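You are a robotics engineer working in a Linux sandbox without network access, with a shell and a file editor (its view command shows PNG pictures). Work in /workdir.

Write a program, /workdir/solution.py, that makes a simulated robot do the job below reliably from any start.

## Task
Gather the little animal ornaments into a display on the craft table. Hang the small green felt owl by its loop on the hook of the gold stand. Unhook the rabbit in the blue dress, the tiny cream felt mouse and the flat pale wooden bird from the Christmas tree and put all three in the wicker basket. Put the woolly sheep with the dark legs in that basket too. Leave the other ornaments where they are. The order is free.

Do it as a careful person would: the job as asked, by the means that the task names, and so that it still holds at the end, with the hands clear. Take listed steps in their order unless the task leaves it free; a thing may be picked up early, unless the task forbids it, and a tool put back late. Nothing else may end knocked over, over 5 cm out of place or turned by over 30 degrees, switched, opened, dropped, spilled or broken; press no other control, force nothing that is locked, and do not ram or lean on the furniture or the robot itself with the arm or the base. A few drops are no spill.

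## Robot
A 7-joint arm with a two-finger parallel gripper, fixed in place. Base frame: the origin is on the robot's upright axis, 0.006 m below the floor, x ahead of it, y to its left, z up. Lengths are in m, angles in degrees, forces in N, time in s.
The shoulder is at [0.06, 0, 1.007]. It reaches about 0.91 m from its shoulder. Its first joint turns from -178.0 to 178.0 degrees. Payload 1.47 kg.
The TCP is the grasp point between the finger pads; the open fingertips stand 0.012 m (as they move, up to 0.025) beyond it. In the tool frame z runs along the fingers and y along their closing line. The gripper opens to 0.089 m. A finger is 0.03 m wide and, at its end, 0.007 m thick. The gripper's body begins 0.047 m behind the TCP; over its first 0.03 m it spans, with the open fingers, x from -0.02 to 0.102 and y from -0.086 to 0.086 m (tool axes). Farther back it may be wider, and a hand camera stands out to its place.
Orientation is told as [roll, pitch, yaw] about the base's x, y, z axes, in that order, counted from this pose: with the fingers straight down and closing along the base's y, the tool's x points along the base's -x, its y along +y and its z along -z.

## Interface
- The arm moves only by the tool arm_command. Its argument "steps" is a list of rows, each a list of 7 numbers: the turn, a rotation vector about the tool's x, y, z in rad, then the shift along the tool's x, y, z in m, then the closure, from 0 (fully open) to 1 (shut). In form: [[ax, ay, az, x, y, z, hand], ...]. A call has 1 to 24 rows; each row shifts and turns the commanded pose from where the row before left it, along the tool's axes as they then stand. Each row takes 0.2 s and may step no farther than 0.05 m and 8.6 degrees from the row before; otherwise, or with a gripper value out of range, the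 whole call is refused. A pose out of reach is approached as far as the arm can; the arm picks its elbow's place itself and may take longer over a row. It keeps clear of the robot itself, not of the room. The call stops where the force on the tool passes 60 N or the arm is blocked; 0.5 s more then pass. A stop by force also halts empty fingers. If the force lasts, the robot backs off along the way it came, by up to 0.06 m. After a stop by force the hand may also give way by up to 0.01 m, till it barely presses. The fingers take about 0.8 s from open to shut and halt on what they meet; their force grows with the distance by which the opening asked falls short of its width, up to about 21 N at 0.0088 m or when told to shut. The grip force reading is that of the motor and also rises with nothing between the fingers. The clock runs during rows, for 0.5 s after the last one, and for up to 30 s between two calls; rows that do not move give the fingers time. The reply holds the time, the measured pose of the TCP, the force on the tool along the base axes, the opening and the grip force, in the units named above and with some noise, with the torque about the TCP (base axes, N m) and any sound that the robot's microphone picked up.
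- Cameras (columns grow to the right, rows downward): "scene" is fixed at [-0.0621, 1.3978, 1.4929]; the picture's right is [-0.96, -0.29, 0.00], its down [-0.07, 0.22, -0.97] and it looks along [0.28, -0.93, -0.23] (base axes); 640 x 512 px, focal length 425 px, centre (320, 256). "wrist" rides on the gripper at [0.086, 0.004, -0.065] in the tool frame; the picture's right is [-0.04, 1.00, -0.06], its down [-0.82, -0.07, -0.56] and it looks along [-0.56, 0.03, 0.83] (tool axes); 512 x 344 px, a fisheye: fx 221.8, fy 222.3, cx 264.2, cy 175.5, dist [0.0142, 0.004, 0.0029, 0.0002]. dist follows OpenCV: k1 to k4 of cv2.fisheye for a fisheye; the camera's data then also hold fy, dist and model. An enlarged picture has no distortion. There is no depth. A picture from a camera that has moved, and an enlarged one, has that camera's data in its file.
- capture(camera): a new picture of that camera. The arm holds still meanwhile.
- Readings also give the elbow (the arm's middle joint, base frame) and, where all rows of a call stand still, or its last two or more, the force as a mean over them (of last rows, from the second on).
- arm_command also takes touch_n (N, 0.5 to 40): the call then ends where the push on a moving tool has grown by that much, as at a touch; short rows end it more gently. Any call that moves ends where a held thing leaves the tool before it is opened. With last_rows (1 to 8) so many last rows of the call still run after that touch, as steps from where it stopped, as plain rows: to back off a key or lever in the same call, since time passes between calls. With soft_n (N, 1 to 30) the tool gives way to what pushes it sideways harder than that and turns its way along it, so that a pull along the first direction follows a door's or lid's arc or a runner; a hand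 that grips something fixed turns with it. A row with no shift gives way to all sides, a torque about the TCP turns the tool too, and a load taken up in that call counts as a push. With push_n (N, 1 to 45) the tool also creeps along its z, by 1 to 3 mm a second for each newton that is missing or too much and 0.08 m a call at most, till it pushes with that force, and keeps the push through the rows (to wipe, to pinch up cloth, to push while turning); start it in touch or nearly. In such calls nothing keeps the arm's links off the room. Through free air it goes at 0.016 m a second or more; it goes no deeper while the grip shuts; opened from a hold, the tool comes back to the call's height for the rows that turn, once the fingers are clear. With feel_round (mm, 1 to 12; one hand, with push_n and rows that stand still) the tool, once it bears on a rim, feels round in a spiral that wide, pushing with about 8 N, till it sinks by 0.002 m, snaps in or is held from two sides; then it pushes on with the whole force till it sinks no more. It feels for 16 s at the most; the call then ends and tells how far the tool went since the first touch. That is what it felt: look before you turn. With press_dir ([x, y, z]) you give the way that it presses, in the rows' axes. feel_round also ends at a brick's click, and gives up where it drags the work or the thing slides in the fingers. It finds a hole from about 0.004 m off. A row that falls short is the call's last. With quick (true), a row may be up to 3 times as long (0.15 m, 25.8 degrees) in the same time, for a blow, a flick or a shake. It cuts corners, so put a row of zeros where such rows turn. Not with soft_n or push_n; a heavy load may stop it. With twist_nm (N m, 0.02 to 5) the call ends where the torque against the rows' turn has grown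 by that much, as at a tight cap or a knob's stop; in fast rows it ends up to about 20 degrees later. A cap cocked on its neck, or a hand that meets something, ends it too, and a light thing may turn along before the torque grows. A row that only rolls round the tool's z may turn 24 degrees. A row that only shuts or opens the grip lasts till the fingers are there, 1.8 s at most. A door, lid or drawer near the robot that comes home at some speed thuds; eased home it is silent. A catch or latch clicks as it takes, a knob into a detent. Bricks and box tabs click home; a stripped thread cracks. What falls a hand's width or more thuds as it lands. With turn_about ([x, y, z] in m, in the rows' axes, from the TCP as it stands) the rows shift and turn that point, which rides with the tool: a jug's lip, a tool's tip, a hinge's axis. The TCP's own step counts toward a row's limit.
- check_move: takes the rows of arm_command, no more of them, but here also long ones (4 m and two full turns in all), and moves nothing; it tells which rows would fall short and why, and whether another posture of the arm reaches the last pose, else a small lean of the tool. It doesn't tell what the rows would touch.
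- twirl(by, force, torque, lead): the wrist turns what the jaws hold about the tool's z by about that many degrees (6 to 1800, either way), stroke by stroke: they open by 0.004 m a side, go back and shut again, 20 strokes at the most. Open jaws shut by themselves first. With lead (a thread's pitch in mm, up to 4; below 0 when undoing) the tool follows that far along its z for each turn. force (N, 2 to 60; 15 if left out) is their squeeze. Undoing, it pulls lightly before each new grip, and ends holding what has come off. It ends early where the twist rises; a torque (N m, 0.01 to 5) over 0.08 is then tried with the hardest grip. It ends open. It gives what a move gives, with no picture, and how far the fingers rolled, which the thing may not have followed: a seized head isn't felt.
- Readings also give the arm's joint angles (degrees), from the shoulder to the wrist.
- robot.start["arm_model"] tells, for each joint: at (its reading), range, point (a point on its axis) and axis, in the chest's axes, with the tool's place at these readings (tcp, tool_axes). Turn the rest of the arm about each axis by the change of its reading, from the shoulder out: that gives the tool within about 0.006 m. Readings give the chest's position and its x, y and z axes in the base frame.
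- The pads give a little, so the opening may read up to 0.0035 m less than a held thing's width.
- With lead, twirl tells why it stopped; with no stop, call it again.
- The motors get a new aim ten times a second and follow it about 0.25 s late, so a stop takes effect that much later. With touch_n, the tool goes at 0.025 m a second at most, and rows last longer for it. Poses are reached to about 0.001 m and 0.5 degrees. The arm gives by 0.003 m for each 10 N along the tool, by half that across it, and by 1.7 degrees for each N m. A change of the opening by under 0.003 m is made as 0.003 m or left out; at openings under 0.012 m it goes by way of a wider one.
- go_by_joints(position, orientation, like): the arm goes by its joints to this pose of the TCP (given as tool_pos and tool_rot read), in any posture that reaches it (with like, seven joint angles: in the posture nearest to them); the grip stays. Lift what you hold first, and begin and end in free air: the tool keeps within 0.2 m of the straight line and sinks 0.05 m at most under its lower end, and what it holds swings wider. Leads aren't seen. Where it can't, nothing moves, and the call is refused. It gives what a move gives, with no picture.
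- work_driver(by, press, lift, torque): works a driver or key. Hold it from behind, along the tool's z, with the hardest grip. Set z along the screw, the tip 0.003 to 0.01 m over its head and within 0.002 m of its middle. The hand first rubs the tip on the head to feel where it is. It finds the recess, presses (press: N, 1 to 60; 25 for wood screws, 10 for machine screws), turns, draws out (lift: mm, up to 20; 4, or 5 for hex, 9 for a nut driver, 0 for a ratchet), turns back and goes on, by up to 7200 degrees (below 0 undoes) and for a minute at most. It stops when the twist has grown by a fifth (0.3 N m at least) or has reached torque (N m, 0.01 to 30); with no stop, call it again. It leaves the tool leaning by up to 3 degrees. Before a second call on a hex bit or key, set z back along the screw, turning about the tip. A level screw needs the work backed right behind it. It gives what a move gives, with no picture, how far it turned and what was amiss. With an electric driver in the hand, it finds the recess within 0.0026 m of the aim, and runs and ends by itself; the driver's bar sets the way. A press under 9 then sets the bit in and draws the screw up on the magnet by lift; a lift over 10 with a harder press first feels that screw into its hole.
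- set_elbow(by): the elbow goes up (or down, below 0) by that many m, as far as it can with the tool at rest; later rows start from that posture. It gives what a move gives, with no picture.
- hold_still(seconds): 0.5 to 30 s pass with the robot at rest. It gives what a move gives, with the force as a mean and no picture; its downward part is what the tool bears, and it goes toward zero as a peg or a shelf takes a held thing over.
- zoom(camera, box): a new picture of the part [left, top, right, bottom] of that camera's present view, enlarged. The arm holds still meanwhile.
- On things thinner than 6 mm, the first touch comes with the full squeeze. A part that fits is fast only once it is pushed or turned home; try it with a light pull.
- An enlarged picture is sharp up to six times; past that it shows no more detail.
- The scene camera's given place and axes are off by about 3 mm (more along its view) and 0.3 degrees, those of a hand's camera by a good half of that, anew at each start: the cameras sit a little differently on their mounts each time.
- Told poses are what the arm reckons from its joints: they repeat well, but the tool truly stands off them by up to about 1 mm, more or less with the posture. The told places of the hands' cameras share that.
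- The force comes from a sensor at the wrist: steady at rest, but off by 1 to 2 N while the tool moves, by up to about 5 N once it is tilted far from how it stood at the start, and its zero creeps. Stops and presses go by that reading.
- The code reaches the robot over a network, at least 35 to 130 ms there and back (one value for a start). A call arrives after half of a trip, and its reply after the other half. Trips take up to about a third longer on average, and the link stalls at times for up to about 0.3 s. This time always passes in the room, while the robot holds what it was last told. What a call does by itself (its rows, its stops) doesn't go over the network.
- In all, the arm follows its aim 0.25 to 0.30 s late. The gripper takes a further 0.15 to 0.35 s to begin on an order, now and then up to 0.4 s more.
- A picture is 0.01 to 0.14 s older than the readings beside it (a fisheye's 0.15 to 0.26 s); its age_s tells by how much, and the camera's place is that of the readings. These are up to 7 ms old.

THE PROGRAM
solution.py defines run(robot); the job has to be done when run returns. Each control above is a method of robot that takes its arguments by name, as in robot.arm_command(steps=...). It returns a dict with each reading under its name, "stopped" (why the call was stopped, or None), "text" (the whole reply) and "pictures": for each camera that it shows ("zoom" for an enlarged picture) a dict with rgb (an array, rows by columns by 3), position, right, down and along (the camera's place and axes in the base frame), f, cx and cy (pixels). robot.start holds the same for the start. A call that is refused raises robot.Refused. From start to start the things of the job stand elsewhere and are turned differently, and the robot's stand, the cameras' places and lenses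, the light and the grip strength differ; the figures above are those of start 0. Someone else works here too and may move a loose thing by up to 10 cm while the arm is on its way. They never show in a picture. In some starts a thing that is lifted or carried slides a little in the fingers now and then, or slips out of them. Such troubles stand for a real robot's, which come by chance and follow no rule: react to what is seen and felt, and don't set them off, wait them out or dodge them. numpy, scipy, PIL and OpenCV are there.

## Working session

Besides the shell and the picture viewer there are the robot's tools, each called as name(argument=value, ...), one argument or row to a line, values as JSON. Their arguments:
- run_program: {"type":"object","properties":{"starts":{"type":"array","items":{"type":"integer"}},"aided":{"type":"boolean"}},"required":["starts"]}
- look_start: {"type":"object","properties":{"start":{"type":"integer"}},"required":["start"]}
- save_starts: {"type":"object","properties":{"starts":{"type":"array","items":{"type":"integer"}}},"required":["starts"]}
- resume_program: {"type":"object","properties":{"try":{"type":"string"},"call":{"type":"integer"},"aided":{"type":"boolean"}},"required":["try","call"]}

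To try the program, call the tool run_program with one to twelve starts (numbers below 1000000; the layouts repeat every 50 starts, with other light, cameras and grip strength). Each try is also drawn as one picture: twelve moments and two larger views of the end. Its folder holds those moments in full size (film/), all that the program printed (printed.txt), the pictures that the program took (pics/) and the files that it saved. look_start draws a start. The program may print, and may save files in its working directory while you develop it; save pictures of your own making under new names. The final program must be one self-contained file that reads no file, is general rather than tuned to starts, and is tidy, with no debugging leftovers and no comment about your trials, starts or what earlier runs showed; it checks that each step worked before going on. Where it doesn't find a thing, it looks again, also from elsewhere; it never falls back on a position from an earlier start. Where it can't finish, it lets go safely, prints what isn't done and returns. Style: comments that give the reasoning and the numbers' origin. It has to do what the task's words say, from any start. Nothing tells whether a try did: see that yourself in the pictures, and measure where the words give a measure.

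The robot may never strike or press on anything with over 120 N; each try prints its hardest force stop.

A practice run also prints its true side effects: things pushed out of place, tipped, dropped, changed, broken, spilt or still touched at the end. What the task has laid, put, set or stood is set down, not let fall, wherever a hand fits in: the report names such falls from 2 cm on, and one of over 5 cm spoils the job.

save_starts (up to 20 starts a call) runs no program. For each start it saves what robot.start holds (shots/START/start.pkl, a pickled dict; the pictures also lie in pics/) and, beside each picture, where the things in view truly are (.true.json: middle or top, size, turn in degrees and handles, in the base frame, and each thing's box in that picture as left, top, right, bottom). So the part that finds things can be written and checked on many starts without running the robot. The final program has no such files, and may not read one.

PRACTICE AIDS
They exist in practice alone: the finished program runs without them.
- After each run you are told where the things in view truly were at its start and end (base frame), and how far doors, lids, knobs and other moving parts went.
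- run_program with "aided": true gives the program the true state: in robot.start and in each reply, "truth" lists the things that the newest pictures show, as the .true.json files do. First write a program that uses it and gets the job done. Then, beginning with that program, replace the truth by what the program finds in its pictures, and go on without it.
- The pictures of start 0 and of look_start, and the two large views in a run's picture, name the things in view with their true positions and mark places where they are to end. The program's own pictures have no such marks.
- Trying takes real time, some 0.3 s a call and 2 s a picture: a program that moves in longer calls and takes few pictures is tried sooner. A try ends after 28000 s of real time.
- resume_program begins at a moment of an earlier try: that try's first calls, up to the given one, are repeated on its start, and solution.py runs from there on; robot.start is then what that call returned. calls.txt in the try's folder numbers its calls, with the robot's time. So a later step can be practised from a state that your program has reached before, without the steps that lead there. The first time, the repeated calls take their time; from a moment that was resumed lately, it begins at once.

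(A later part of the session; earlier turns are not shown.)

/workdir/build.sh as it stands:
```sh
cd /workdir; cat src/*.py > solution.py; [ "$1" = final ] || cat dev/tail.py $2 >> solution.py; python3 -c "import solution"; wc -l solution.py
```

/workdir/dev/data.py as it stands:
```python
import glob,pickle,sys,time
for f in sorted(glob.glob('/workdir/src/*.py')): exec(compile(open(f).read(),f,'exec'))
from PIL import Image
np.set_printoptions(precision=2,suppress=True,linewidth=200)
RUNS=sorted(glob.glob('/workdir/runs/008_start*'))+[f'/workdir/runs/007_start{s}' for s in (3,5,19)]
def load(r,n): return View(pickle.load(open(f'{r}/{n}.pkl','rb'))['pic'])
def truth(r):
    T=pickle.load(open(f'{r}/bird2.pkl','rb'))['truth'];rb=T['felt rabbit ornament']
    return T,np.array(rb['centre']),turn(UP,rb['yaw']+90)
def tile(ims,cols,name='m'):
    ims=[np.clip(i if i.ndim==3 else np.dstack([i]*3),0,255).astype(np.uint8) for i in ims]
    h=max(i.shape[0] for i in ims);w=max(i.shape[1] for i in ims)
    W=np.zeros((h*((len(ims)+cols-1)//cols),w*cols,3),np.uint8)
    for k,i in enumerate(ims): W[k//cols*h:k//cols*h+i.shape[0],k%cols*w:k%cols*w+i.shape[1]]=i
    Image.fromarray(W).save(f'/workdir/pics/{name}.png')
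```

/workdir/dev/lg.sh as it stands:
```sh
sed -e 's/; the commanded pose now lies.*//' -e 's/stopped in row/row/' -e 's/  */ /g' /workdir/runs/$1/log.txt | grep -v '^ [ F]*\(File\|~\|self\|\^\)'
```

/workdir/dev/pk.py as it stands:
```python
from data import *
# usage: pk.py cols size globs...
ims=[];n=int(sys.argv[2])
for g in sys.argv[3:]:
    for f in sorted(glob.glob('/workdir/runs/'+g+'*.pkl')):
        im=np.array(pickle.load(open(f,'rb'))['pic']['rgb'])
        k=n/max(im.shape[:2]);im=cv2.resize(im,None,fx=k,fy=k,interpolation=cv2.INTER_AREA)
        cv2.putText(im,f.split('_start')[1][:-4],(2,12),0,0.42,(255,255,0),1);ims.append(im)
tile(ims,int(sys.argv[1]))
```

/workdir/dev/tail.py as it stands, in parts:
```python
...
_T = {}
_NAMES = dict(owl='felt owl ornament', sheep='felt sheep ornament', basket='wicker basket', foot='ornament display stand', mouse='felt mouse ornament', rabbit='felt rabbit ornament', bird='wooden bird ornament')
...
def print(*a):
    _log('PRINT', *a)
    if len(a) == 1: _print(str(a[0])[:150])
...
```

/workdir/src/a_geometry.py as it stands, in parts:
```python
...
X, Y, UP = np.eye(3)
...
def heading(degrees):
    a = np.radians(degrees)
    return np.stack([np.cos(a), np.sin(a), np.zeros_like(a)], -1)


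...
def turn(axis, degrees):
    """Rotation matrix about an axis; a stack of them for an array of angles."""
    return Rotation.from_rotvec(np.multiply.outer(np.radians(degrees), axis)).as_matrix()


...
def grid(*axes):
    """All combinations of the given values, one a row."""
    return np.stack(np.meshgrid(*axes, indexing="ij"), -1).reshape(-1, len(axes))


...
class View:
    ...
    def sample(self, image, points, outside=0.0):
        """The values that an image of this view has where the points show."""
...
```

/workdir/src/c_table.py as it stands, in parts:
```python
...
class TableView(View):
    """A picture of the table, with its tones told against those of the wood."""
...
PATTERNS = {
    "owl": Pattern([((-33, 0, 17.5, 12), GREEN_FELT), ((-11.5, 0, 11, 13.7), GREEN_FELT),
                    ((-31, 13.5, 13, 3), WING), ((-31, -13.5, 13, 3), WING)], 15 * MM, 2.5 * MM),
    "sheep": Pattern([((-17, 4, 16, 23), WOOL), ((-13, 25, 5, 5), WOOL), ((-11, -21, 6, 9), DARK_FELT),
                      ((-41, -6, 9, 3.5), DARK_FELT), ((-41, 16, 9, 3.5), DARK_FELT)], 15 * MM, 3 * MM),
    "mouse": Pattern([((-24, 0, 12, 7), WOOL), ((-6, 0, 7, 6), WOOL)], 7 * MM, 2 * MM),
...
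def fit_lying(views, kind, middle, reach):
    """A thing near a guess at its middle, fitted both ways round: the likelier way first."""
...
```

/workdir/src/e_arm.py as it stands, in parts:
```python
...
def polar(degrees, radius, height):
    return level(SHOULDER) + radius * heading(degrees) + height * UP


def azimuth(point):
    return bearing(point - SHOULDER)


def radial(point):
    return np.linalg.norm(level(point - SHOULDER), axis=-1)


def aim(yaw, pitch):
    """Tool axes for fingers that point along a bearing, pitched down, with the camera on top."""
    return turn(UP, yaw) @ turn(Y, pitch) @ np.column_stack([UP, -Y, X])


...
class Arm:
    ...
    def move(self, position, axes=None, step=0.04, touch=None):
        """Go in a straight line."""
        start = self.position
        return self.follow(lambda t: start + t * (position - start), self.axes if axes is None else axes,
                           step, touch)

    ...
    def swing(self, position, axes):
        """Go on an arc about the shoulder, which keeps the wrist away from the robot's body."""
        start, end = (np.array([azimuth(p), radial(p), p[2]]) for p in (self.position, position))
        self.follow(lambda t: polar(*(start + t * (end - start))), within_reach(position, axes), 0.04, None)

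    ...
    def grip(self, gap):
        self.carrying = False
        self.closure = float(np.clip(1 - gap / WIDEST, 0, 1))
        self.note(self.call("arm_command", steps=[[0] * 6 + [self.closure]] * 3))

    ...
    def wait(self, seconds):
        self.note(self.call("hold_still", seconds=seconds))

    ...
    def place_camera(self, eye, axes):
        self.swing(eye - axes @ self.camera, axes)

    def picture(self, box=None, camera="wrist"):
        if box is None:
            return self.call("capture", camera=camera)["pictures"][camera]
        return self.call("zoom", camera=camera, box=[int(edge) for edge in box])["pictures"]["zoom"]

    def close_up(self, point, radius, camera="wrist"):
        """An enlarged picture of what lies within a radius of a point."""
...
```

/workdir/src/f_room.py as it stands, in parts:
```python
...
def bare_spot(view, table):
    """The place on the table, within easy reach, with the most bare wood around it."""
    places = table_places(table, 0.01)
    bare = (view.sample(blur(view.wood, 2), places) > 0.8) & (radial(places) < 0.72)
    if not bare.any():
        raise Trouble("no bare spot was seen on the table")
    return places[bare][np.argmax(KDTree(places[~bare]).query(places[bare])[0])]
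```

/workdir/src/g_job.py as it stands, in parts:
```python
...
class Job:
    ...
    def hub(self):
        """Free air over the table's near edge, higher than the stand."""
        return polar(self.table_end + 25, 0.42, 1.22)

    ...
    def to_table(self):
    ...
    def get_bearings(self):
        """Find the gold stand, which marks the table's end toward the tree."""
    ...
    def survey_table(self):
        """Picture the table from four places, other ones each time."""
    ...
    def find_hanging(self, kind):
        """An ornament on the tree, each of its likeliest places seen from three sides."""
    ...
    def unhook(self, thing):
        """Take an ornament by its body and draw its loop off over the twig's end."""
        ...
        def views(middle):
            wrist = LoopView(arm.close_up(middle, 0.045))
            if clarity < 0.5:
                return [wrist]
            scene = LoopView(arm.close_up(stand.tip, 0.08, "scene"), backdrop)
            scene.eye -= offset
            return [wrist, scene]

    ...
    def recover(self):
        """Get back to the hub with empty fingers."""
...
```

resume_program(
  try="027_start117",
  call=72,
  aided=true,
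)

```text
start 117: the program ran to its end; ended at 106 s after 9 calls; force stops 0; side effects: rabbit is still touched; picture: runs/028_start117/film.png
truly, at the start (base frame, m): felt owl ornament middle [0.561, 0.003, 0.778], turned 0.0 degrees; display stand hook top [0.765, 0.052, 1.067], turned -163.0 degrees; wicker basket middle [0.503, 0.251, 0.812], turned -85.0 degrees; felt rabbit ornament middle [0.266, -0.555, 1.595], turned -91.0 degrees; felt mouse ornament middle [0.307, -0.484, 1.523], turned -91.0 degrees; felt sheep ornament middle [0.44, -0.023, 0.777], turned 3.0 degrees
truly, at the end (base frame, m): felt owl ornament middle [0.561, 0.003, 0.778], turned 0.0 degrees; display stand hook top [0.765, 0.052, 1.067], turned -163.0 degrees; wicker basket middle [0.503, 0.249, 0.812], turned -85.0 degrees; felt rabbit ornament middle [0.55, 0.223, 0.973], turned 113.0 degrees; felt mouse ornament middle [0.307, -0.484, 1.523], turned -91.0 degrees; felt sheep ornament middle [0.44, -0.023, 0.777], turned 3.0 degrees; green fold-out ornament cover middle [0.722, 0.365, 0.767], turned to -0.0 degrees (shut 0.0, open 355.0); small green fold-out paper ornament middle [0.733, 0.344, 0.765], turned -103.0 degrees; ornament display stand middle [0.776, 0.016, 0.92], turned -163.0 degrees; brown fold-out ornament cover middle [0.675, 0.615, 0.814], turned to 354.8 degrees (shut 0.0, open 355.0); large brown fold-out paper ornament middle [0.697, 0.606, 0.812], turned -114.0 degrees
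truly, parts that move: green fold-out ornament cover turns from 0 (shut) to 355 (open) degrees: -0 at the start, -0 to -0 on the way, -0 at the end; right table drawer slides from 0 (shut) to 320 (open) mm: 0 at the start, 0 to 0 on the way, 0 at the end; brown fold-out ornament cover turns from 0 (shut) to 355 (open) degrees: 354.8 at the start, 354.8 to 354.8 on the way, 354.8 at the end
{'centre': [0.496, 0.2, 0.87], 'size': [0.048, 0.047, 0.165], 'yaw': 68.0, 'tilt': 78}
{'centre': [0.494, 0.199, 0.972], 'size': [0.048, 0.047, 0.165], 'yaw': 58.0, 'tilt': 80}
{'centre': [0.549, 0.223, 0.973], 'size': [0.048, 0.047, 0.165], 'yaw': 113.0, 'tilt': 83}
```

```bash
cd /workdir/dev; python3 pk.py 3 560 '028_start117/*_run'
```

```text
(no output)
```

View /workdir/pics/m.png

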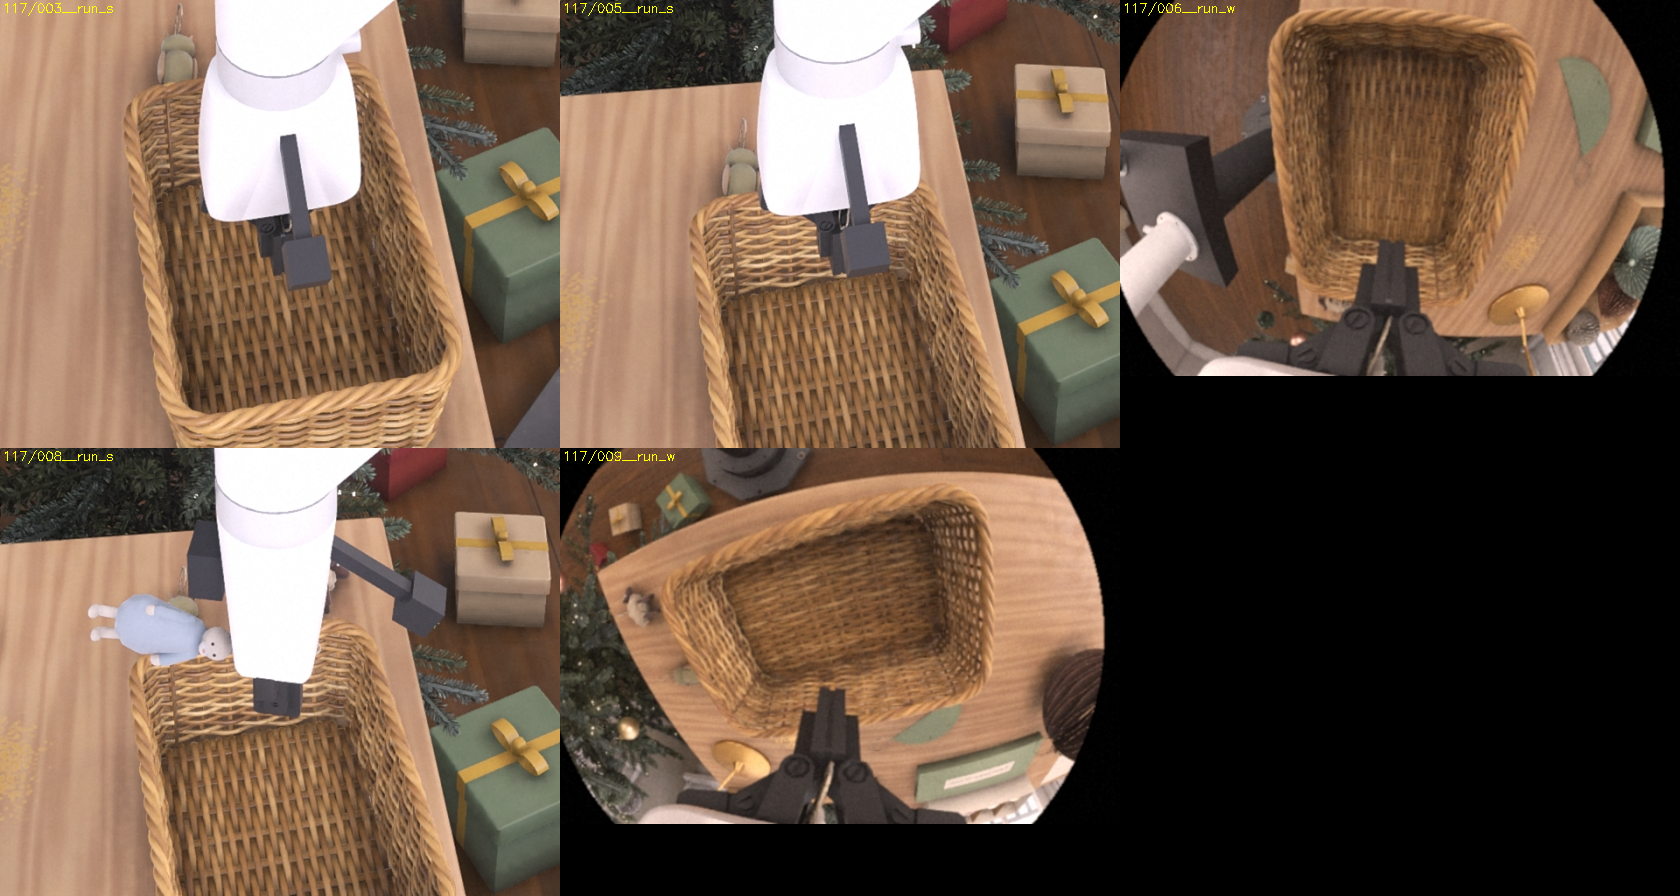

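```bash
cd /workdir; grep -h "PRINT taken" runs/02[0-9]*/log.txt | awk '{a[$3]=a[$3] " " $5-$4 "/" $6} END {for (k in a) print k, a[k]}'; cat > dev/x9.py <<'EOF'

def _run(robot):
    job = Job(robot); job.get_bearings(); job.survey_table(); arm = job.arm
    rnd = np.random.default_rng(int(abs(robot.start['tool_pos'][0]) * 1e4))
    for k, kind in enumerate(('mouse', 'bird', 'rabbit')):
        try:
            job.unhook(job.find_hanging(kind)); job.to_table()
            arm.swing(job.hub(), aim(azimuth(job.hub()), 60))
            spot = bare_spot(TableView(arm.picture()), job.table) + rnd.uniform(0.09, 0.13) * UP
            arm.swing(spot + 0.05 * UP, aim(azimuth(spot) + rnd.uniform(-60, 60), rnd.uniform(70, 90)))
            arm.move(spot)
            arm.grip(0.06); arm.wait(2); arm.closure = 0.0
            print(f'{kind} dropped at {spot}')
            job.to_table()
        except Trouble as e:
            print('trouble ' + str(e)); job.recover()
    job.survey_table()
    def mouse(m): arm.close_up(m, 0.12)
    def bird(m): arm.close_up(m, 0.12)
    def rabbit(m): arm.close_up(m, 0.12)
    for f in mouse, bird, rabbit:
        middle = np.array(_T[_NAMES[f.__name__]]['centre'])
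        if abs(middle[2] - job.table) > 0.1: continue
        out = azimuth(middle)
        over = polar(out, min(radial(middle), radial(job.foot.middle) - 0.15), job.table + 0.24)
        for aside in (0.07, -0.04):
            arm.place_camera(over + aside * heading(out + 90), aim(out, 72))
            f(middle)
EOF
sh build.sh dev dev/x9.py
```

```text
mouse  43/41 14/26 15/22 17/23 -16/16 17/27 19/19 15/28 18/20 -11/19
rabbit  168/171 143/117 143/120 175/155 153/155 167/187 148/157 354/343 164/165 140/148
sheep  83/73 75/75 72/72 68/68 58/58 57/57 -16/54 62/63 49/50 56/56
bird  55/54 23/25 30/42 40/48 19/21 18/23 24/40 29/26 41/49 9/20
1416 solution.py
```

run_program(
  starts=[107,116,111,118,120,122],
  aided=true,
)

```text
start 107: the program ran to its end; ended at 268 s after 183 calls; force stops 0; side effects: none; picture: runs/029_start107/film.png
truly, at the start (base frame, m): felt owl ornament middle [0.386, 0.321, 0.778], turned 45.0 degrees; display stand hook top [0.494, 0.484, 1.067], turned -126.0 degrees; wooden bird ornament middle [0.522, -0.218, 1.395], turned -45.0 degrees; wicker basket middle [0.197, 0.449, 0.813], turned -47.0 degrees; felt rabbit ornament middle [0.58, -0.28, 1.594], turned -45.0 degrees; felt mouse ornament middle [0.557, -0.201, 1.522], turned -45.0 degrees; felt sheep ornament middle [0.32, 0.216, 0.777], turned 47.0 degrees; large lace bow middle [0.431, -0.32, 1.131], turned -45.0 degrees; teal paper honeycomb ball middle [0.686, 0.001, 1.307], turned -45.0 degrees; large ribbon bow middle [0.453, -0.399, 1.243], turned -45.0 degrees; pink paper honeycomb drop middle [0.491, -0.392, 1.068], turned -45.0 degrees
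truly, at the end (base frame, m): felt owl ornament middle [0.386, 0.321, 0.778], turned 45.0 degrees; display stand hook top [0.494, 0.484, 1.067], turned -126.0 degrees; wooden bird ornament middle [0.024, 0.593, 0.796], turned 121.0 degrees; wicker basket middle [0.14, 0.433, 0.813], turned -47.0 degrees; felt rabbit ornament middle [0.303, 0.578, 0.779], turned -33.0 degrees; felt mouse ornament middle [-0.01, 0.569, 0.777], turned -99.0 degrees; felt sheep ornament middle [0.32, 0.216, 0.777], turned 47.0 degrees; ornament display stand middle [0.525, 0.462, 0.919], turned -126.0 degrees; right table drawer middle [0.161, 0.576, 0.658], slid to 0.0 (shut 0.0, open 0.32); small green fold-out paper ornament middle [0.204, 0.703, 0.765], turned -64.0 degrees; green fold-out ornament cover middle [0.183, 0.713, 0.767], turned to -0.0 degrees (shut 0.0, open 355.0)
truly, parts that move: green fold-out ornament cover turns from 0 (shut) to 355 (open) degrees: -0 at the start, -0 to -0 on the way, -0 at the end; right table drawer slides from 0 (shut) to 320 (open) mm: 0 at the start, 0 to 0 on the way, 0 at the end
mouse dropped at [-0.04   0.61   0.847]
bird dropped at [0.02  0.64  0.848]
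rabbit dropped at [0.31  0.59  0.856]

start 116: the program ran to its end; ended at 270 s after 184 calls; force stops 0; side effects: none; picture: runs/029_start116/film.png
truly, at the start (base frame, m): felt owl ornament middle [0.464, 0.419, 0.767], turned 44.0 degrees; display stand hook top [0.565, 0.597, 1.056], turned -142.0 degrees; wooden bird ornament middle [0.581, -0.125, 1.385], turned -47.0 degrees; wicker basket middle [0.226, 0.515, 0.803], turned 131.0 degrees; felt rabbit ornament middle [0.637, -0.189, 1.584], turned -47.0 degrees; felt mouse ornament middle [0.617, -0.109, 1.512], turned -47.0 degrees; felt sheep ornament middle [0.395, 0.316, 0.766], turned 45.0 degrees; large lace bow middle [0.486, -0.223, 1.12], turned -47.0 degrees; large ribbon bow middle [0.506, -0.303, 1.233], turned -47.0 degrees; pink paper honeycomb drop middle [0.544, -0.297, 1.058], turned -47.0 degrees; teal paper honeycomb ball middle [0.753, 0.089, 1.297], turned -47.0 degrees; knitted skate ornament middle [0.568, -0.354, 1.319], turned -47.0 degrees
truly, at the end (base frame, m): felt owl ornament middle [0.462, 0.419, 0.767], turned 41.0 degrees; display stand hook top [0.565, 0.597, 1.056], turned -142.0 degrees; wooden bird ornament middle [0.49, 0.426, 0.762], turned 39.0 degrees; wicker basket middle [0.226, 0.515, 0.803], turned 131.0 degrees; felt rabbit ornament middle [0.364, 0.565, 0.77], turned -177.0 degrees; felt mouse ornament middle [0.479, 0.492, 0.767], turned -101.0 degrees; felt sheep ornament middle [0.395, 0.316, 0.766], turned 45.0 degrees; ornament display stand middle [0.588, 0.567, 0.909], turned -142.0 degrees; small green fold-out paper ornament middle [0.35, 0.821, 0.754], turned -104.0 degrees; green fold-out ornament cover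 middle [0.34, 0.843, 0.756], turned to -0.0 degrees (shut 0.0, open 355.0)
truly, parts that move: green fold-out ornament cover turns from 0 (shut) to 355 (open) degrees: -0 at the start, -0 to -0 on the way, -0 at the end
mouse dropped at [0.45 0.53 0.86]
bird dropped at [0.55  0.44  0.837]
rabbit dropped at [0.42  0.56  0.853]

start 111: the program ran to its end; ended at 259 s after 183 calls; force stops 0; side effects: none; picture: runs/029_start111/film.png
truly, at the start (base frame, m): felt owl ornament middle [0.392, 0.35, 0.78], turned 43.0 degrees; display stand hook top [0.502, 0.515, 1.069], turned -131.0 degrees; wicker basket middle [0.15, 0.535, 0.816], turned -47.0 degrees; felt rabbit ornament middle [0.54, -0.264, 1.596], turned -50.0 degrees; felt sheep ornament middle [0.318, 0.25, 0.779], turned 47.0 degrees; large lace bow middle [0.389, -0.292, 1.133], turned -50.0 degrees; teal paper honeycomb ball middle [0.668, 0.008, 1.309], turned -50.0 degrees; large ribbon bow middle [0.405, -0.373, 1.245], turned -50.0 degrees; pink paper honeycomb drop middle [0.443, -0.368, 1.07], turned -50.0 degrees
truly, at the end (base frame, m): felt owl ornament middle [0.392, 0.35, 0.78], turned 43.0 degrees; display stand hook top [0.502, 0.515, 1.069], turned -131.0 degrees; wooden bird ornament middle [0.339, 0.471, 0.798], turned 34.0 degrees; wicker basket middle [0.144, 0.529, 0.816], turned -48.0 degrees; felt rabbit ornament middle [0.285, 0.62, 0.781], turned -32.0 degrees; felt mouse ornament middle [0.435, 0.455, 0.779], turned -43.0 degrees; felt sheep ornament middle [0.318, 0.25, 0.779], turned 47.0 degrees; ornament display stand middle [0.53, 0.49, 0.921], turned -131.0 degrees; small green fold-out paper ornament middle [0.309, 0.722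, 0.767], turned -78.0 degrees; green fold-out ornament cover middle [0.291, 0.736, 0.769], turned to -0.0 degrees (shut 0.0, open 355.0); mint paper honeycomb ball middle [0.553, 0.725, 0.827], turned 149.0 degrees
truly, parts that move: green fold-out ornament cover turns from 0 (shut) to 355 (open) degrees: -0 at the start, -0 to -0 on the way, -0 at the end
mouse dropped at [0.39  0.45  0.885]
bird dropped at [0.34  0.47  0.869]
rabbit dropped at [0.3   0.61  0.858]

start 118: the program ran to its end; ended at 272 s after 196 calls; force stops 0; side effects: none; picture: runs/029_start118/film.png
truly, at the start (base frame, m): felt owl ornament middle [0.398, 0.332, 0.772], turned 42.0 degrees; display stand hook top [0.553, 0.486, 1.061], turned -148.0 degrees; wooden bird ornament middle [0.5, -0.215, 1.39], turned -49.0 degrees; wicker basket middle [0.216, 0.457, 0.808], turned -32.0 degrees; felt rabbit ornament middle [0.555, -0.281, 1.589], turned -49.0 degrees; felt mouse ornament middle [0.537, -0.2, 1.517], turned -49.0 degrees; felt sheep ornament middle [0.326, 0.231, 0.771], turned 44.0 degrees; large lace bow middle [0.403, -0.311, 1.125], turned -49.0 degrees; teal paper honeycomb ball middle [0.678, -0.007, 1.302], turned -49.0 degrees; large ribbon bow middle [0.421, -0.392, 1.238], turned -49.0 degrees; pink paper honeycomb drop middle [0.459, -0.387, 1.063], turned -49.0 degrees
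truly, at the end (base frame, m): felt owl ornament middle [0.398, 0.332, 0.772], turned 42.0 degrees; display stand hook top [0.553, 0.486, 1.061], turned -148.0 degrees; wicker basket middle [0.216, 0.457, 0.808], turned -32.0 degrees; felt rabbit ornament middle [0.381, 0.485, 0.776], turned 165.0 degrees; felt mouse ornament middle [0.037, 0.613, 0.767], turned 96.0 degrees; felt sheep ornament middle [0.326, 0.231, 0.771], turned 44.0 degrees; ornament display stand middle [0.573, 0.454, 0.914], turned -148.0 degrees; small green fold-out paper ornament middle [0.302, 0.641, 0.759], turned -59.0 degrees; green fold-out ornament cover middle [0.28, 0.649, 0.761], turned to -0.0 degrees (shut 0.0, open 355.0); bauble middle [0.701, 0.205, 0.782], turned -49.0 degrees; bauble middle [0.7, 0.155, 1.042], turned -49.0 degrees; small cream paper honeycomb ball middle [0.736, 0.603, 0.8], turned 124.0 degrees; bauble middle [0.493, 0.051, 0.642], turned -49.0 degrees
truly, parts that move: green fold-out ornament cover turns from 0 (shut) to 355 (open) degrees: -0 at the start, -0 to -0 on the way, -0 at the end; right table drawer slides from 0 (shut) to 320 (open) mm: 0 at the start, 0 to 0 on the way, 0 at the end
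mouse dropped at [0.    0.63  0.842]
trouble its loop did not come off the twig
rabbit dropped at [0.44  0.42  0.871]

start 120: the program ran to its end; ended at 269 s after 183 calls; force stops 0; side effects: none; picture: runs/029_start120/film.png
truly, at the start (base frame, m): felt owl ornament middle [0.422, 0.373, 0.764], turned 42.0 degrees; display stand hook top [0.535, 0.528, 1.053], turned -126.0 degrees; wooden bird ornament middle [0.521, -0.173, 1.382], turned -49.0 degrees; wicker basket middle [0.214, 0.467, 0.798], turned 127.0 degrees; felt rabbit ornament middle [0.575, -0.239, 1.581], turned -49.0 degrees; felt mouse ornament middle [0.558, -0.159, 1.509], turned -49.0 degrees; felt sheep ornament middle [0.348, 0.273, 0.763], turned 45.0 degrees; large lace bow middle [0.423, -0.269, 1.117], turned -49.0 degrees; large ribbon bow middle [0.44, -0.349, 1.23], turned -49.0 degrees; teal paper honeycomb ball middle [0.7, 0.034, 1.294], turned -49.0 degrees; pink paper honeycomb drop middle [0.479, -0.345, 1.055], turned -49.0 degrees; knitted skate ornament middle [0.501, -0.402, 1.316], turned -49.0 degrees
truly, at the end (base frame, m): felt owl ornament middle [0.425, 0.376, 0.765], turned 40.0 degrees; display stand hook top [0.535, 0.528, 1.053], turned -126.0 degrees; wooden bird ornament middle [0.418, 0.426, 0.759], turned 36.0 degrees; wicker basket middle [0.214, 0.467, 0.798], turned 127.0 degrees; felt rabbit ornament middle [0.526, 0.402, 0.764], turned -63.0 degrees; felt sheep ornament middle [0.348, 0.273, 0.763], turned 45.0 degrees; ornament display stand middle [0.566, 0.506, 0.906], turned -126.0 degrees; bauble middle [0.725, 0.246, 0.774], turned -49.0 degrees; bauble middle [0.723, 0.195, 1.034], turned -49.0 degrees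; bauble middle [0.515, 0.093, 0.634], turned -49.0 degrees; bauble middle [0.469, -0.031, 0.734], turned -49.0 degrees; small green paper honeycomb ball middle [0.849, 0.268, 0.893], turned -49.0 degrees; small cream paper honeycomb ball middle [0.762, 0.634, 0.792], turned 125.0 degrees
truly, parts that move: green fold-out ornament cover turns from 0 (shut) to 355 (open) degrees: -0 at the start, -0 to -0 on the way, -0 at the end; right table drawer slides from 0 (shut) to 320 (open) mm: 0 at the start, 0 to 0 on the way, 0 at the end
mouse dropped at [0.04  0.64  0.861]
bird dropped at [0.44  0.48  0.845]
rabbit dropped at [0.51  0.39  0.834]

start 122: the program ran to its end; ended at 278 s after 183 calls; force stops 0; side effects: none; picture: runs/029_start122/film.png
truly, at the start (base frame, m): felt owl ornament middle [0.401, 0.324, 0.776], turned 46.0 degrees; display stand hook top [0.503, 0.506, 1.065], turned -149.0 degrees; wooden bird ornament middle [0.546, -0.212, 1.394], turned -44.0 degrees; wicker basket middle [0.176, 0.493, 0.813], turned 30.0 degrees; felt rabbit ornament middle [0.606, -0.273, 1.593], turned -44.0 degrees; felt mouse ornament middle [0.581, -0.195, 1.521], turned -44.0 degrees; felt sheep ornament middle [0.338, 0.218, 0.776], turned 49.0 degrees; large lace bow middle [0.457, -0.316, 1.13], turned -44.0 degrees; teal paper honeycomb ball middle [0.707, 0.009, 1.306], turned -44.0 degrees; large ribbon bow middle [0.481, -0.395, 1.242], turned -44.0 degrees; pink paper honeycomb drop middle [0.518, -0.387, 1.067], turned -44.0 degrees
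truly, at the end (base frame, m): felt owl ornament middle [0.401, 0.324, 0.776], turned 46.0 degrees; display stand hook top [0.503, 0.506, 1.065], turned -149.0 degrees; wooden bird ornament middle [0.319, 0.427, 0.771], turned 82.0 degrees; wicker basket middle [0.176, 0.493, 0.813], turned 30.0 degrees; felt rabbit ornament middle [0.03, 0.672, 0.778], turned 21.0 degrees; felt mouse ornament middle [-0.014, 0.598, 0.776], turned -62.0 degrees; felt sheep ornament middle [0.338, 0.218, 0.776], turned 49.0 degrees; small green fold-out paper ornament middle [0.253, 0.654, 0.764], turned -95.0 degrees; green fold-out ornament cover middle [0.24, 0.673, 0.765], turned to -0.0 degrees (shut 0.0, open 355.0)
truly, parts that move: green fold-out ornament cover turns from 0 (shut) to 355 (open) degrees: -0 at the start, -0 to -0 on the way, -0 at the end; right table drawer slides from 0 (shut) to 320 (open) mm: 0 at the start, 0 to 0 on the way, 0 at the end
mouse dropped at [-0.04   0.63   0.854]
bird dropped at [0.37  0.44  0.866]
rabbit dropped at [0.02  0.65  0.864]
```

```bash
cd /workdir; sh dev/lg.sh 029_start118 | grep -B48 -A3 "did not come" | cut -c1-190; cd dev; python3 pk.py 9 220 '029*/*_mouse' '029*/*_bird' '029*/*_rabbit'
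```

```text
82 find_hanging:1137 t125 [ 0.393 -0.186 1.356] [ 1 -60 -26 140 -70 10 47] [ 0.2 0. -0.2] 0.0883 0.1
84 find_hanging:1137 t127 [ 0.365 -0.24 1.295] [ 13 -75 -46 147 -69 9 24] [ 0.1 -0.2 -0.2] 0.0883 0.0
 FIT Hanging kind=bird knot=[ 0.504 -0.218 1.385] plate_yaw=207.87 loop_yaw=174.88 body=0.94 loop=0.86
86 unhook:1159 t128 [ 0.418 -0.171 1.371] [ -7 -52 -17 136 -73 11 59] [ 0.3 0.6 -0.4] 0.0545 0.0
87 unhook:1161 t133 [ 0.497 -0.214 1.371] [-17 -31 -16 121 -86 -3 78] [-0.2 -0.2 1.2] 0.0545 0.1 row 18: TOUCH
88 unhook:1163 t134 [ 0.497 -0.214 1.371] [-17 -31 -16 121 -86 -3 78] [-1.9 -1. 2. ] 0.0545 0.2
89 take:726 t136 [ 0.498 -0.213 1.371] [-18 -31 -15 120 -88 -3 80] [ 0.6 -0.9 -0.1] 0.0048 25.8
90 take:727 t137 [ 0.498 -0.213 1.371] [-18 -31 -15 120 -88 -3 80] [ 0.6 -0.8 0. ] 0.0048 26.3
91 unhook:1167 t138 [ 0.497 -0.215 1.384] [-14 -31 -17 120 -79 0 71] [ 0.5 -0.2 -0.6] 0.0048 26.1
92 draw:1186 t139 [ 0.498 -0.213 1.382] [-14 -31 -16 121 -80 -1 72] [ 0.6 -0.4 -0.3] 0.0048 26.1
93 draw:1186 t140 [ 0.497 -0.212 1.379] [-15 -31 -16 121 -82 -1 74] [ 0.5 -0.1 -1.1] 0.0048 26.5
94 draw:1186 t141 [ 0.498 -0.211 1.378] [-16 -31 -15 121 -83 -2 75] [ 0.4 0. -0.2] 0.0048 26.0
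95 draw:1186 t142 [ 0.499 -0.211 1.375] [-17 -31 -14 121 -85 -2 77] [ 0.5 0. -0.4] 0.0048 26.7
96 draw:1186 t142 [ 0.499 -0.211 1.374] [-18 -31 -14 120 -86 -2 79] [-0.6 -2.4 2.2] 0.0048 26.0
97 draw:1186 t143 [ 0.494 -0.211 1.373] [-18 -32 -14 121 -86 -2 79] [ 2.4 -6.5 6.4] 0.0048 25.8
98 draw:1186 t144 [ 0.494 -0.211 1.372] [-19 -32 -14 122 -86 -2 79] [ 1.6 -6.7 6.6] 0.0048 26.8
99 draw:1186 t145 [ 0.492 -0.211 1.372] [-18 -32 -14 122 -85 -2 78] [ 0.3 -5.9 4. ] 0.0048 26.1
100 draw:1186 t146 [ 0.493 -0.211 1.372] [-18 -32 -15 122 -85 -2 77] [ 0.5 -1.2 0. ] 0.0048 25.7
101 draw:1186 t147 [ 0.493 -0.215 1.373] [-18 -32 -15 121 -85 -3 77] [0.4 0.4 0. ] 0.0048 26.2
102 draw:1186 t148 [ 0.493 -0.213 1.371] [-20 -31 -14 121 -89 -4 81] [0.6 0.9 3.1] 0.0048 25.7
103 draw:1186 t148 [ 0.493 -0.213 1.371] [-20 -31 -14 121 -89 -4 82] [ 0.8 -0.3 4.6] 0.0048 26.2
104 draw:1186 t149 [ 0.493 -0.212 1.371] [-20 -32 -14 121 -88 -3 82] [ 2.5 -3.9 6.3] 0.0048 26.5
105 draw:1186 t150 [ 0.493 -0.212 1.37 ] [-19 -32 -14 122 -86 -2 78] [ 1.9 -4.9 3.1] 0.0048 26.1
106 draw:1186 t151 [ 0.492 -0.211 1.372] [-18 -32 -15 122 -84 -2 76] [ 0.5 -2.4 0.6] 0.0048 26.4
107 draw:1186 t152 [ 0.493 -0.212 1.372] [-18 -32 -15 122 -85 -3 78] [ 0.6 0. -0.4] 0.0048 26.3
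108 draw:1186 t152 [ 0.492 -0.213 1.371] [-20 -32 -14 121 -88 -4 81] [0.1 1.6 1.4] 0.0048 25.9
109 draw:1186 t153 [ 0.492 -0.213 1.37 ] [-21 -31 -14 120 -92 -4 85] [-0.5 1.8 6.3] 0.0048 26.0
110 draw:1186 t154 [ 0.493 -0.212 1.37 ] [-21 -31 -13 120 -92 -4 86] [ 0.2 -2.4 8.4] 0.0048 26.6
111 draw:1186 t155 [ 0.492 -0.212 1.37 ] [-20 -32 -13 121 -90 -3 84] [ 1.4 -4.3 9.2] 0.0048 25.9
112 draw:1186 t156 [ 0.492 -0.212 1.37 ] [-20 -32 -13 122 -88 -3 81] [ 0.4 -4.1 4.4] 0.0048 26.8
113 draw:1186 t156 [ 0.492 -0.21 1.372] [-18 -32 -14 122 -84 -2 76] [ 0.5 -2.4 0.5] 0.0048 26.8
114 draw:1186 t158 [ 0.49 -0.213 1.374] [-17 -32 -15 122 -83 -2 74] [ 0.3 -0.3 -0.2] 0.0048 26.2
115 draw:1186 t158 [ 0.492 -0.213 1.371] [-19 -32 -14 122 -86 -3 78] [ 0.3 0. -0.3] 0.0048 26.5
116 draw:1186 t159 [ 0.492 -0.213 1.37 ] [-20 -32 -14 121 -88 -4 81] [0. 1. 2.7] 0.0048 25.4
117 draw:1186 t160 [ 0.488 -0.212 1.369] [-21 -32 -13 122 -89 -4 82] [ 3.8 -2.3 10. ] 0.0048 26.6
118 draw:1186 t161 [ 0.486 -0.211 1.368] [-21 -33 -13 122 -91 -4 84] [ 3.2 -3. 10.4] 0.0048 26.1
119 draw:1186 t162 [ 0.485 -0.21 1.368] [-21 -33 -13 123 -88 -4 81] [ 3.6 -3.1 7.8] 0.0048 25.9
120 draw:1186 t163 [ 0.485 -0.21 1.368] [-19 -33 -14 123 -85 -3 77] [ 1.8 -1.5 1.9] 0.0048 26.1
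121 draw:1186 t164 [ 0.484 -0.209 1.372] [-18 -34 -15 124 -82 -2 74] [ 0.7 0.1 -0.5] 0.0048 26.6
122 draw:1186 t165 [ 0.485 -0.211 1.37 ] [-19 -33 -15 123 -84 -3 76] [ 0.2 0.1 -0.1] 0.0048 26.2
123 draw:1186 t166 [ 0.486 -0.21 1.369] [-20 -33 -14 123 -85 -3 78] [ 0.1 -2. 1.9] 0.0048 26.2
124 draw:1186 t167 [ 0.482 -0.209 1.367] [-20 -34 -14 124 -85 -3 78] [ 3.2 -5. 7.1] 0.0048 26.0
125 draw:1186 t167 [ 0.48 -0.209 1.367] [-19 -34 -14 124 -84 -3 76] [ 4.1 -4.2 5.9] 0.0048 26.8
126 draw:1186 t168 [ 0.479 -0.209 1.367] [-19 -35 -15 125 -84 -3 76] [ 3.2 -2. 3.9] 0.0048 26.5
127 unhook:1169 t170 [ 0.494 -0.213 1.382] [-15 -32 -16 121 -79 -1 71] [ 0.3 0.9 -1. ] 0.0048 25.9 row 6: TOUCH
128 unhook:1172 t172 [ 0.494 -0.214 1.382] [-15 -32 -16 121 -79 -1 70] [ 0.2 -0.1 0. ] 0.0221 0.0
129 unhook:1172 t173 [ 0.494 -0.214 1.382] [-15 -32 -16 121 -79 -1 70] [ 0.4 -0.2 -0.3] 0.0379 0.0
130 unhook:1172 t175 [ 0.494 -0.214 1.382] [-15 -32 -16 121 -79 -1 70] [ 0.1 -0.1 -0.3] 0.0547 0.1
PRINT trouble its loop did not come off the twig
131 to_table:915 t177 [ 0.419 -0.172 1.371] [ -8 -52 -16 136 -71 10 58] [ 0. 0.3 -0.6] 0.0547 0.2
132 face_tree:911 t179 [ 0.339 -0.133 1.51 ] [ 9 -58 -10 117 -51 38 34] [ 0.6 -0.3 -0.4] 0.0547 0.0
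133 pass_gate:906 t182 [0.361 0.194 1.5 ] [ 52 -46 -8 109 -24 38 16] [-0.2 -0.4 -0.6] 0.0547 0.1
```

View /workdir/pics/m.png

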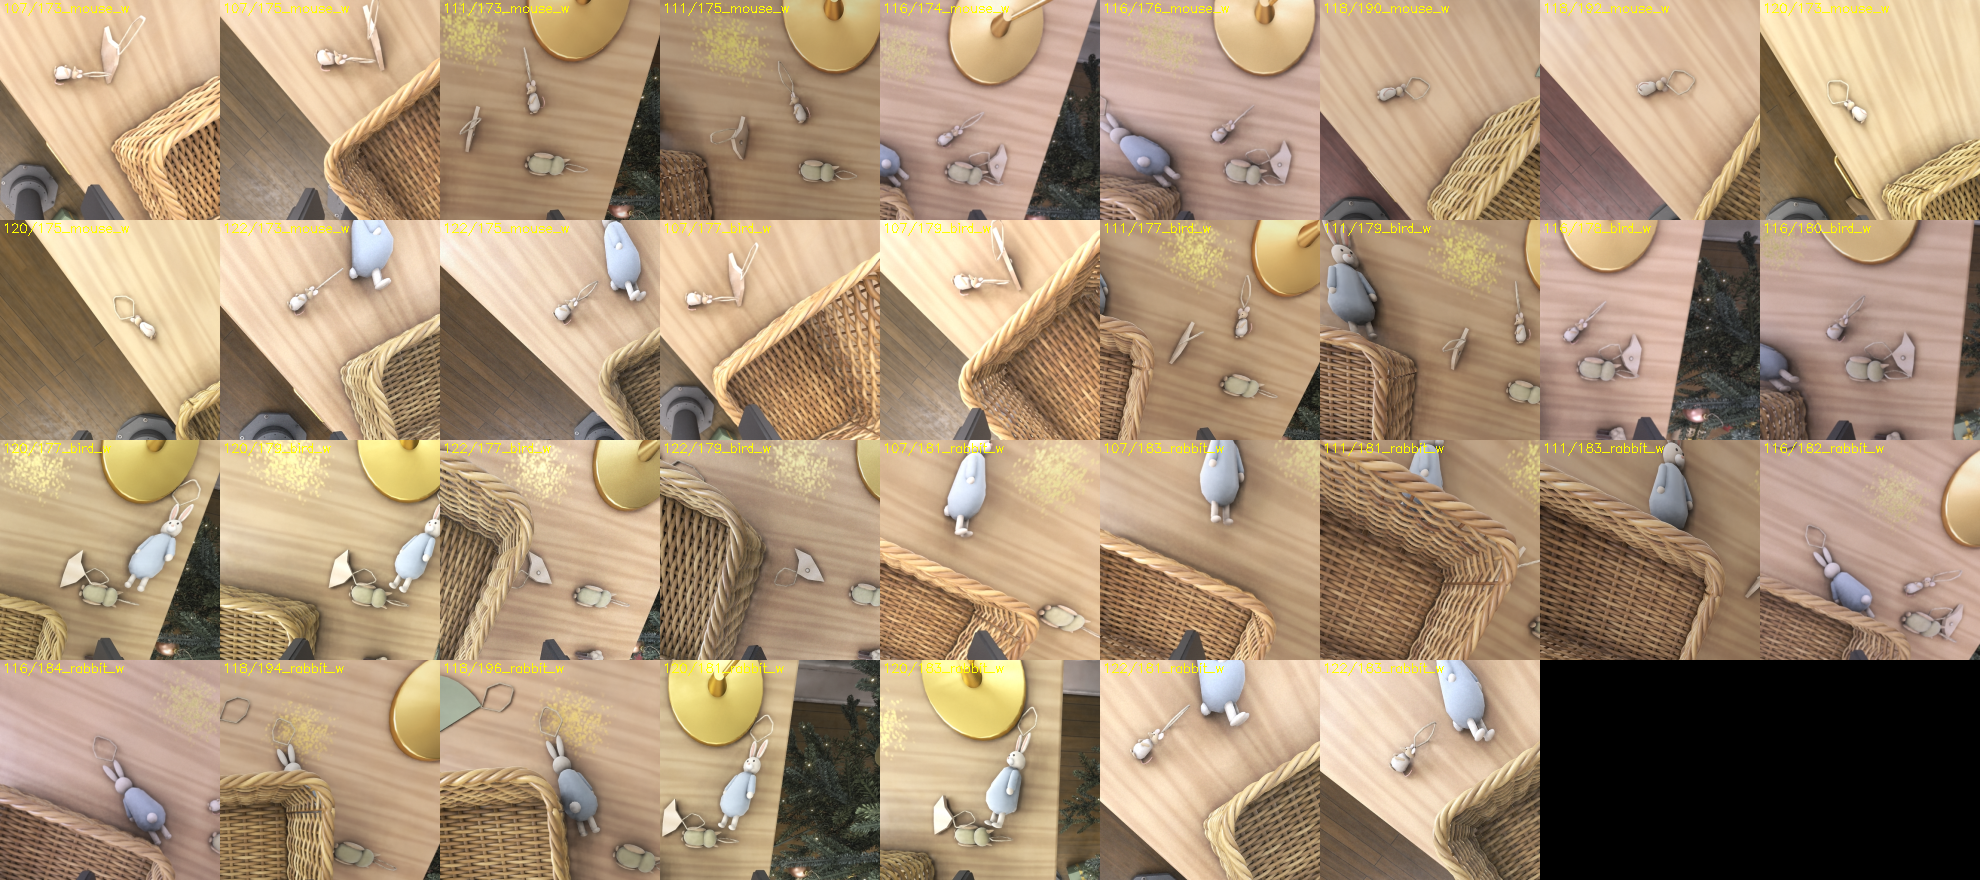

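```bash
cd /workdir/dev; cat > t_lost.py <<'EOF'
from data import *
N=dict(mouse='felt mouse ornament', rabbit='felt rabbit ornament', bird='wooden bird ornament')
ims=[]
for kind in N:
  for r in sorted(glob.glob('/workdir/runs/029*')):
    fs=sorted(glob.glob(f'{r}/*_{kind}_w.pkl'))
    if not fs: continue
    D=[pickle.load(open(f,'rb')) for f in fs]; views=[TableView(d['pic']) for d in D]
    T=D[-1]['truth']; table=T['felt owl ornament']['centre'][2]-0.015
    c=np.array(T[N[kind]]['centre']); c[2]=table+PATTERNS[kind].height
    f=fit_lying(views,kind,c,0.015)[0]
    print(kind,r[-3:],round(f.likeness,2),f.middle-c,round(f.yaw))
    s={'mouse':0.05,'bird':0.05,'rabbit':0.1}[kind]
    g=np.linspace(-s,s,200); P=(grid(g,g,[0])@turn(UP,f.yaw).T+f.middle).reshape(200,200,3)[::-1,::-1]
    v=views[1]
    ims.append(np.vstack([v.sample(v.rgb,P),128+600*v.sample(v.tint,P)[...,:3]]))
    pat=PATTERNS[kind]
    pts=f.middle+grid(np.linspace(-.004,.004,5),np.linspace(-.003,.003,5),[0])@turn(UP,f.yaw).T-heading(f.yaw)*(0.006 if kind=='mouse' else 0)
    print('     ',[np.round(v.sample(v.tint,pts).mean(0),3) for v in views])
tile(ims,9)
EOF
python3 t_lost.py
```

```text
mouse 107 0.67 [-0.01  0.    0.  ] 1
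      [array([ 0.04, -0.12, -0.15,  0.03], dtype=float32), array([ 0.03, -0.08, -0.11,  0.07], dtype=float32)]
mouse 111 0.68 [-0.01 -0.01  0.01] 423
      [array([ 0.05, -0.11, -0.17,  0.08], dtype=float32), array([ 0.03, -0.1 , -0.15,  0.09], dtype=float32)]
mouse 116 0.59 [-0.01 -0.    0.01] -6
      [array([ 0.01, -0.08, -0.11,  0.09], dtype=float32), array([ 0.  , -0.07, -0.1 ,  0.06], dtype=float32)]
mouse 118 0.6 [-0.01 -0.    0.  ] 16
      [array([-0.  , -0.09, -0.12,  0.09], dtype=float32), array([-0.  , -0.09, -0.11,  0.05], dtype=float32)]
mouse 120 0.66 [ 0.01 -0.01 -0.  ] 153
      [array([ 0.04, -0.1 , -0.19,  0.03], dtype=float32), array([ 0.03, -0.07, -0.16,  0.1 ], dtype=float32)]
mouse 122 0.64 [-0.01 -0.01  0.  ] 398
      [array([ 0.02, -0.1 , -0.12,  0.04], dtype=float32), array([ 0.01, -0.08, -0.09,  0.04], dtype=float32)]
rabbit 107 0.82 [-0.01 -0.02 -0.  ] 56
      [array([ 0.05, -0.17, -0.24,  0.03], dtype=float32), array([ 0.04, -0.21, -0.28, -0.01], dtype=float32)]
rabbit 111 0.63 [-0.   -0.02  0.01] 48
      [array([ 0.03, -0.23, -0.31, -0.07], dtype=float32), array([ 0.03, -0.22, -0.29, -0.03], dtype=float32)]
rabbit 116 0.79 [-0.   -0.03  0.  ] 123
      [array([-0.02, -0.2 , -0.25,  0.01], dtype=float32), array([-0.  , -0.2 , -0.24,  0.  ], dtype=float32)]
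rabbit 118 0.34 [-0.02  0.03 -0.  ] 185
      [array([-0.05,  0.03, -0.01,  0.05], dtype=float32), array([-0.01,  0.  , -0.  , -0.  ], dtype=float32)]
rabbit 120 0.83 [-0.02 -0.01  0.  ] 16
      [array([ 0.04, -0.18, -0.31, -0.  ], dtype=float32), array([ 0.01, -0.16, -0.27,  0.15], dtype=float32)]
rabbit 122 0.75 [ 0.02 -0.02 -0.  ] 103
      [array([ 0.03, -0.2 , -0.22, -0.02], dtype=float32), array([ 0.01, -0.18, -0.23, -0.01], dtype=float32)]
bird 107 0.38 [-0.04 -0.02  0.  ] 285
      [array([-0.  , -0.04, -0.07,  0.15], dtype=float32), array([ 0.  , -0.04, -0.05,  0.14], dtype=float32)]
bird 111 0.37 [0.   0.   0.01] 482
      [array([ 0.02, -0.08, -0.13,  0.14], dtype=float32), array([-0.03, -0.03, -0.07,  0.16], dtype=float32)]
bird 116 0.7 [ 0.01 -0.02 -0.  ] 492
      [array([ 0.  , -0.06, -0.08,  0.09], dtype=float32), array([-0.  , -0.05, -0.07,  0.09], dtype=float32)]
bird 120 0.72 [-0.01  0.02 -0.  ] 300
      [array([ 0.05, -0.07, -0.15, -0.02], dtype=float32), array([ 0.05, -0.08, -0.14, -0.02], dtype=float32)]
bird 122 0.71 [ 0.02 -0.   -0.  ] 538
      [array([ 0.  , -0.08, -0.13,  0.08], dtype=float32), array([ 0.01, -0.08, -0.12,  0.07], dtype=float32)]
```

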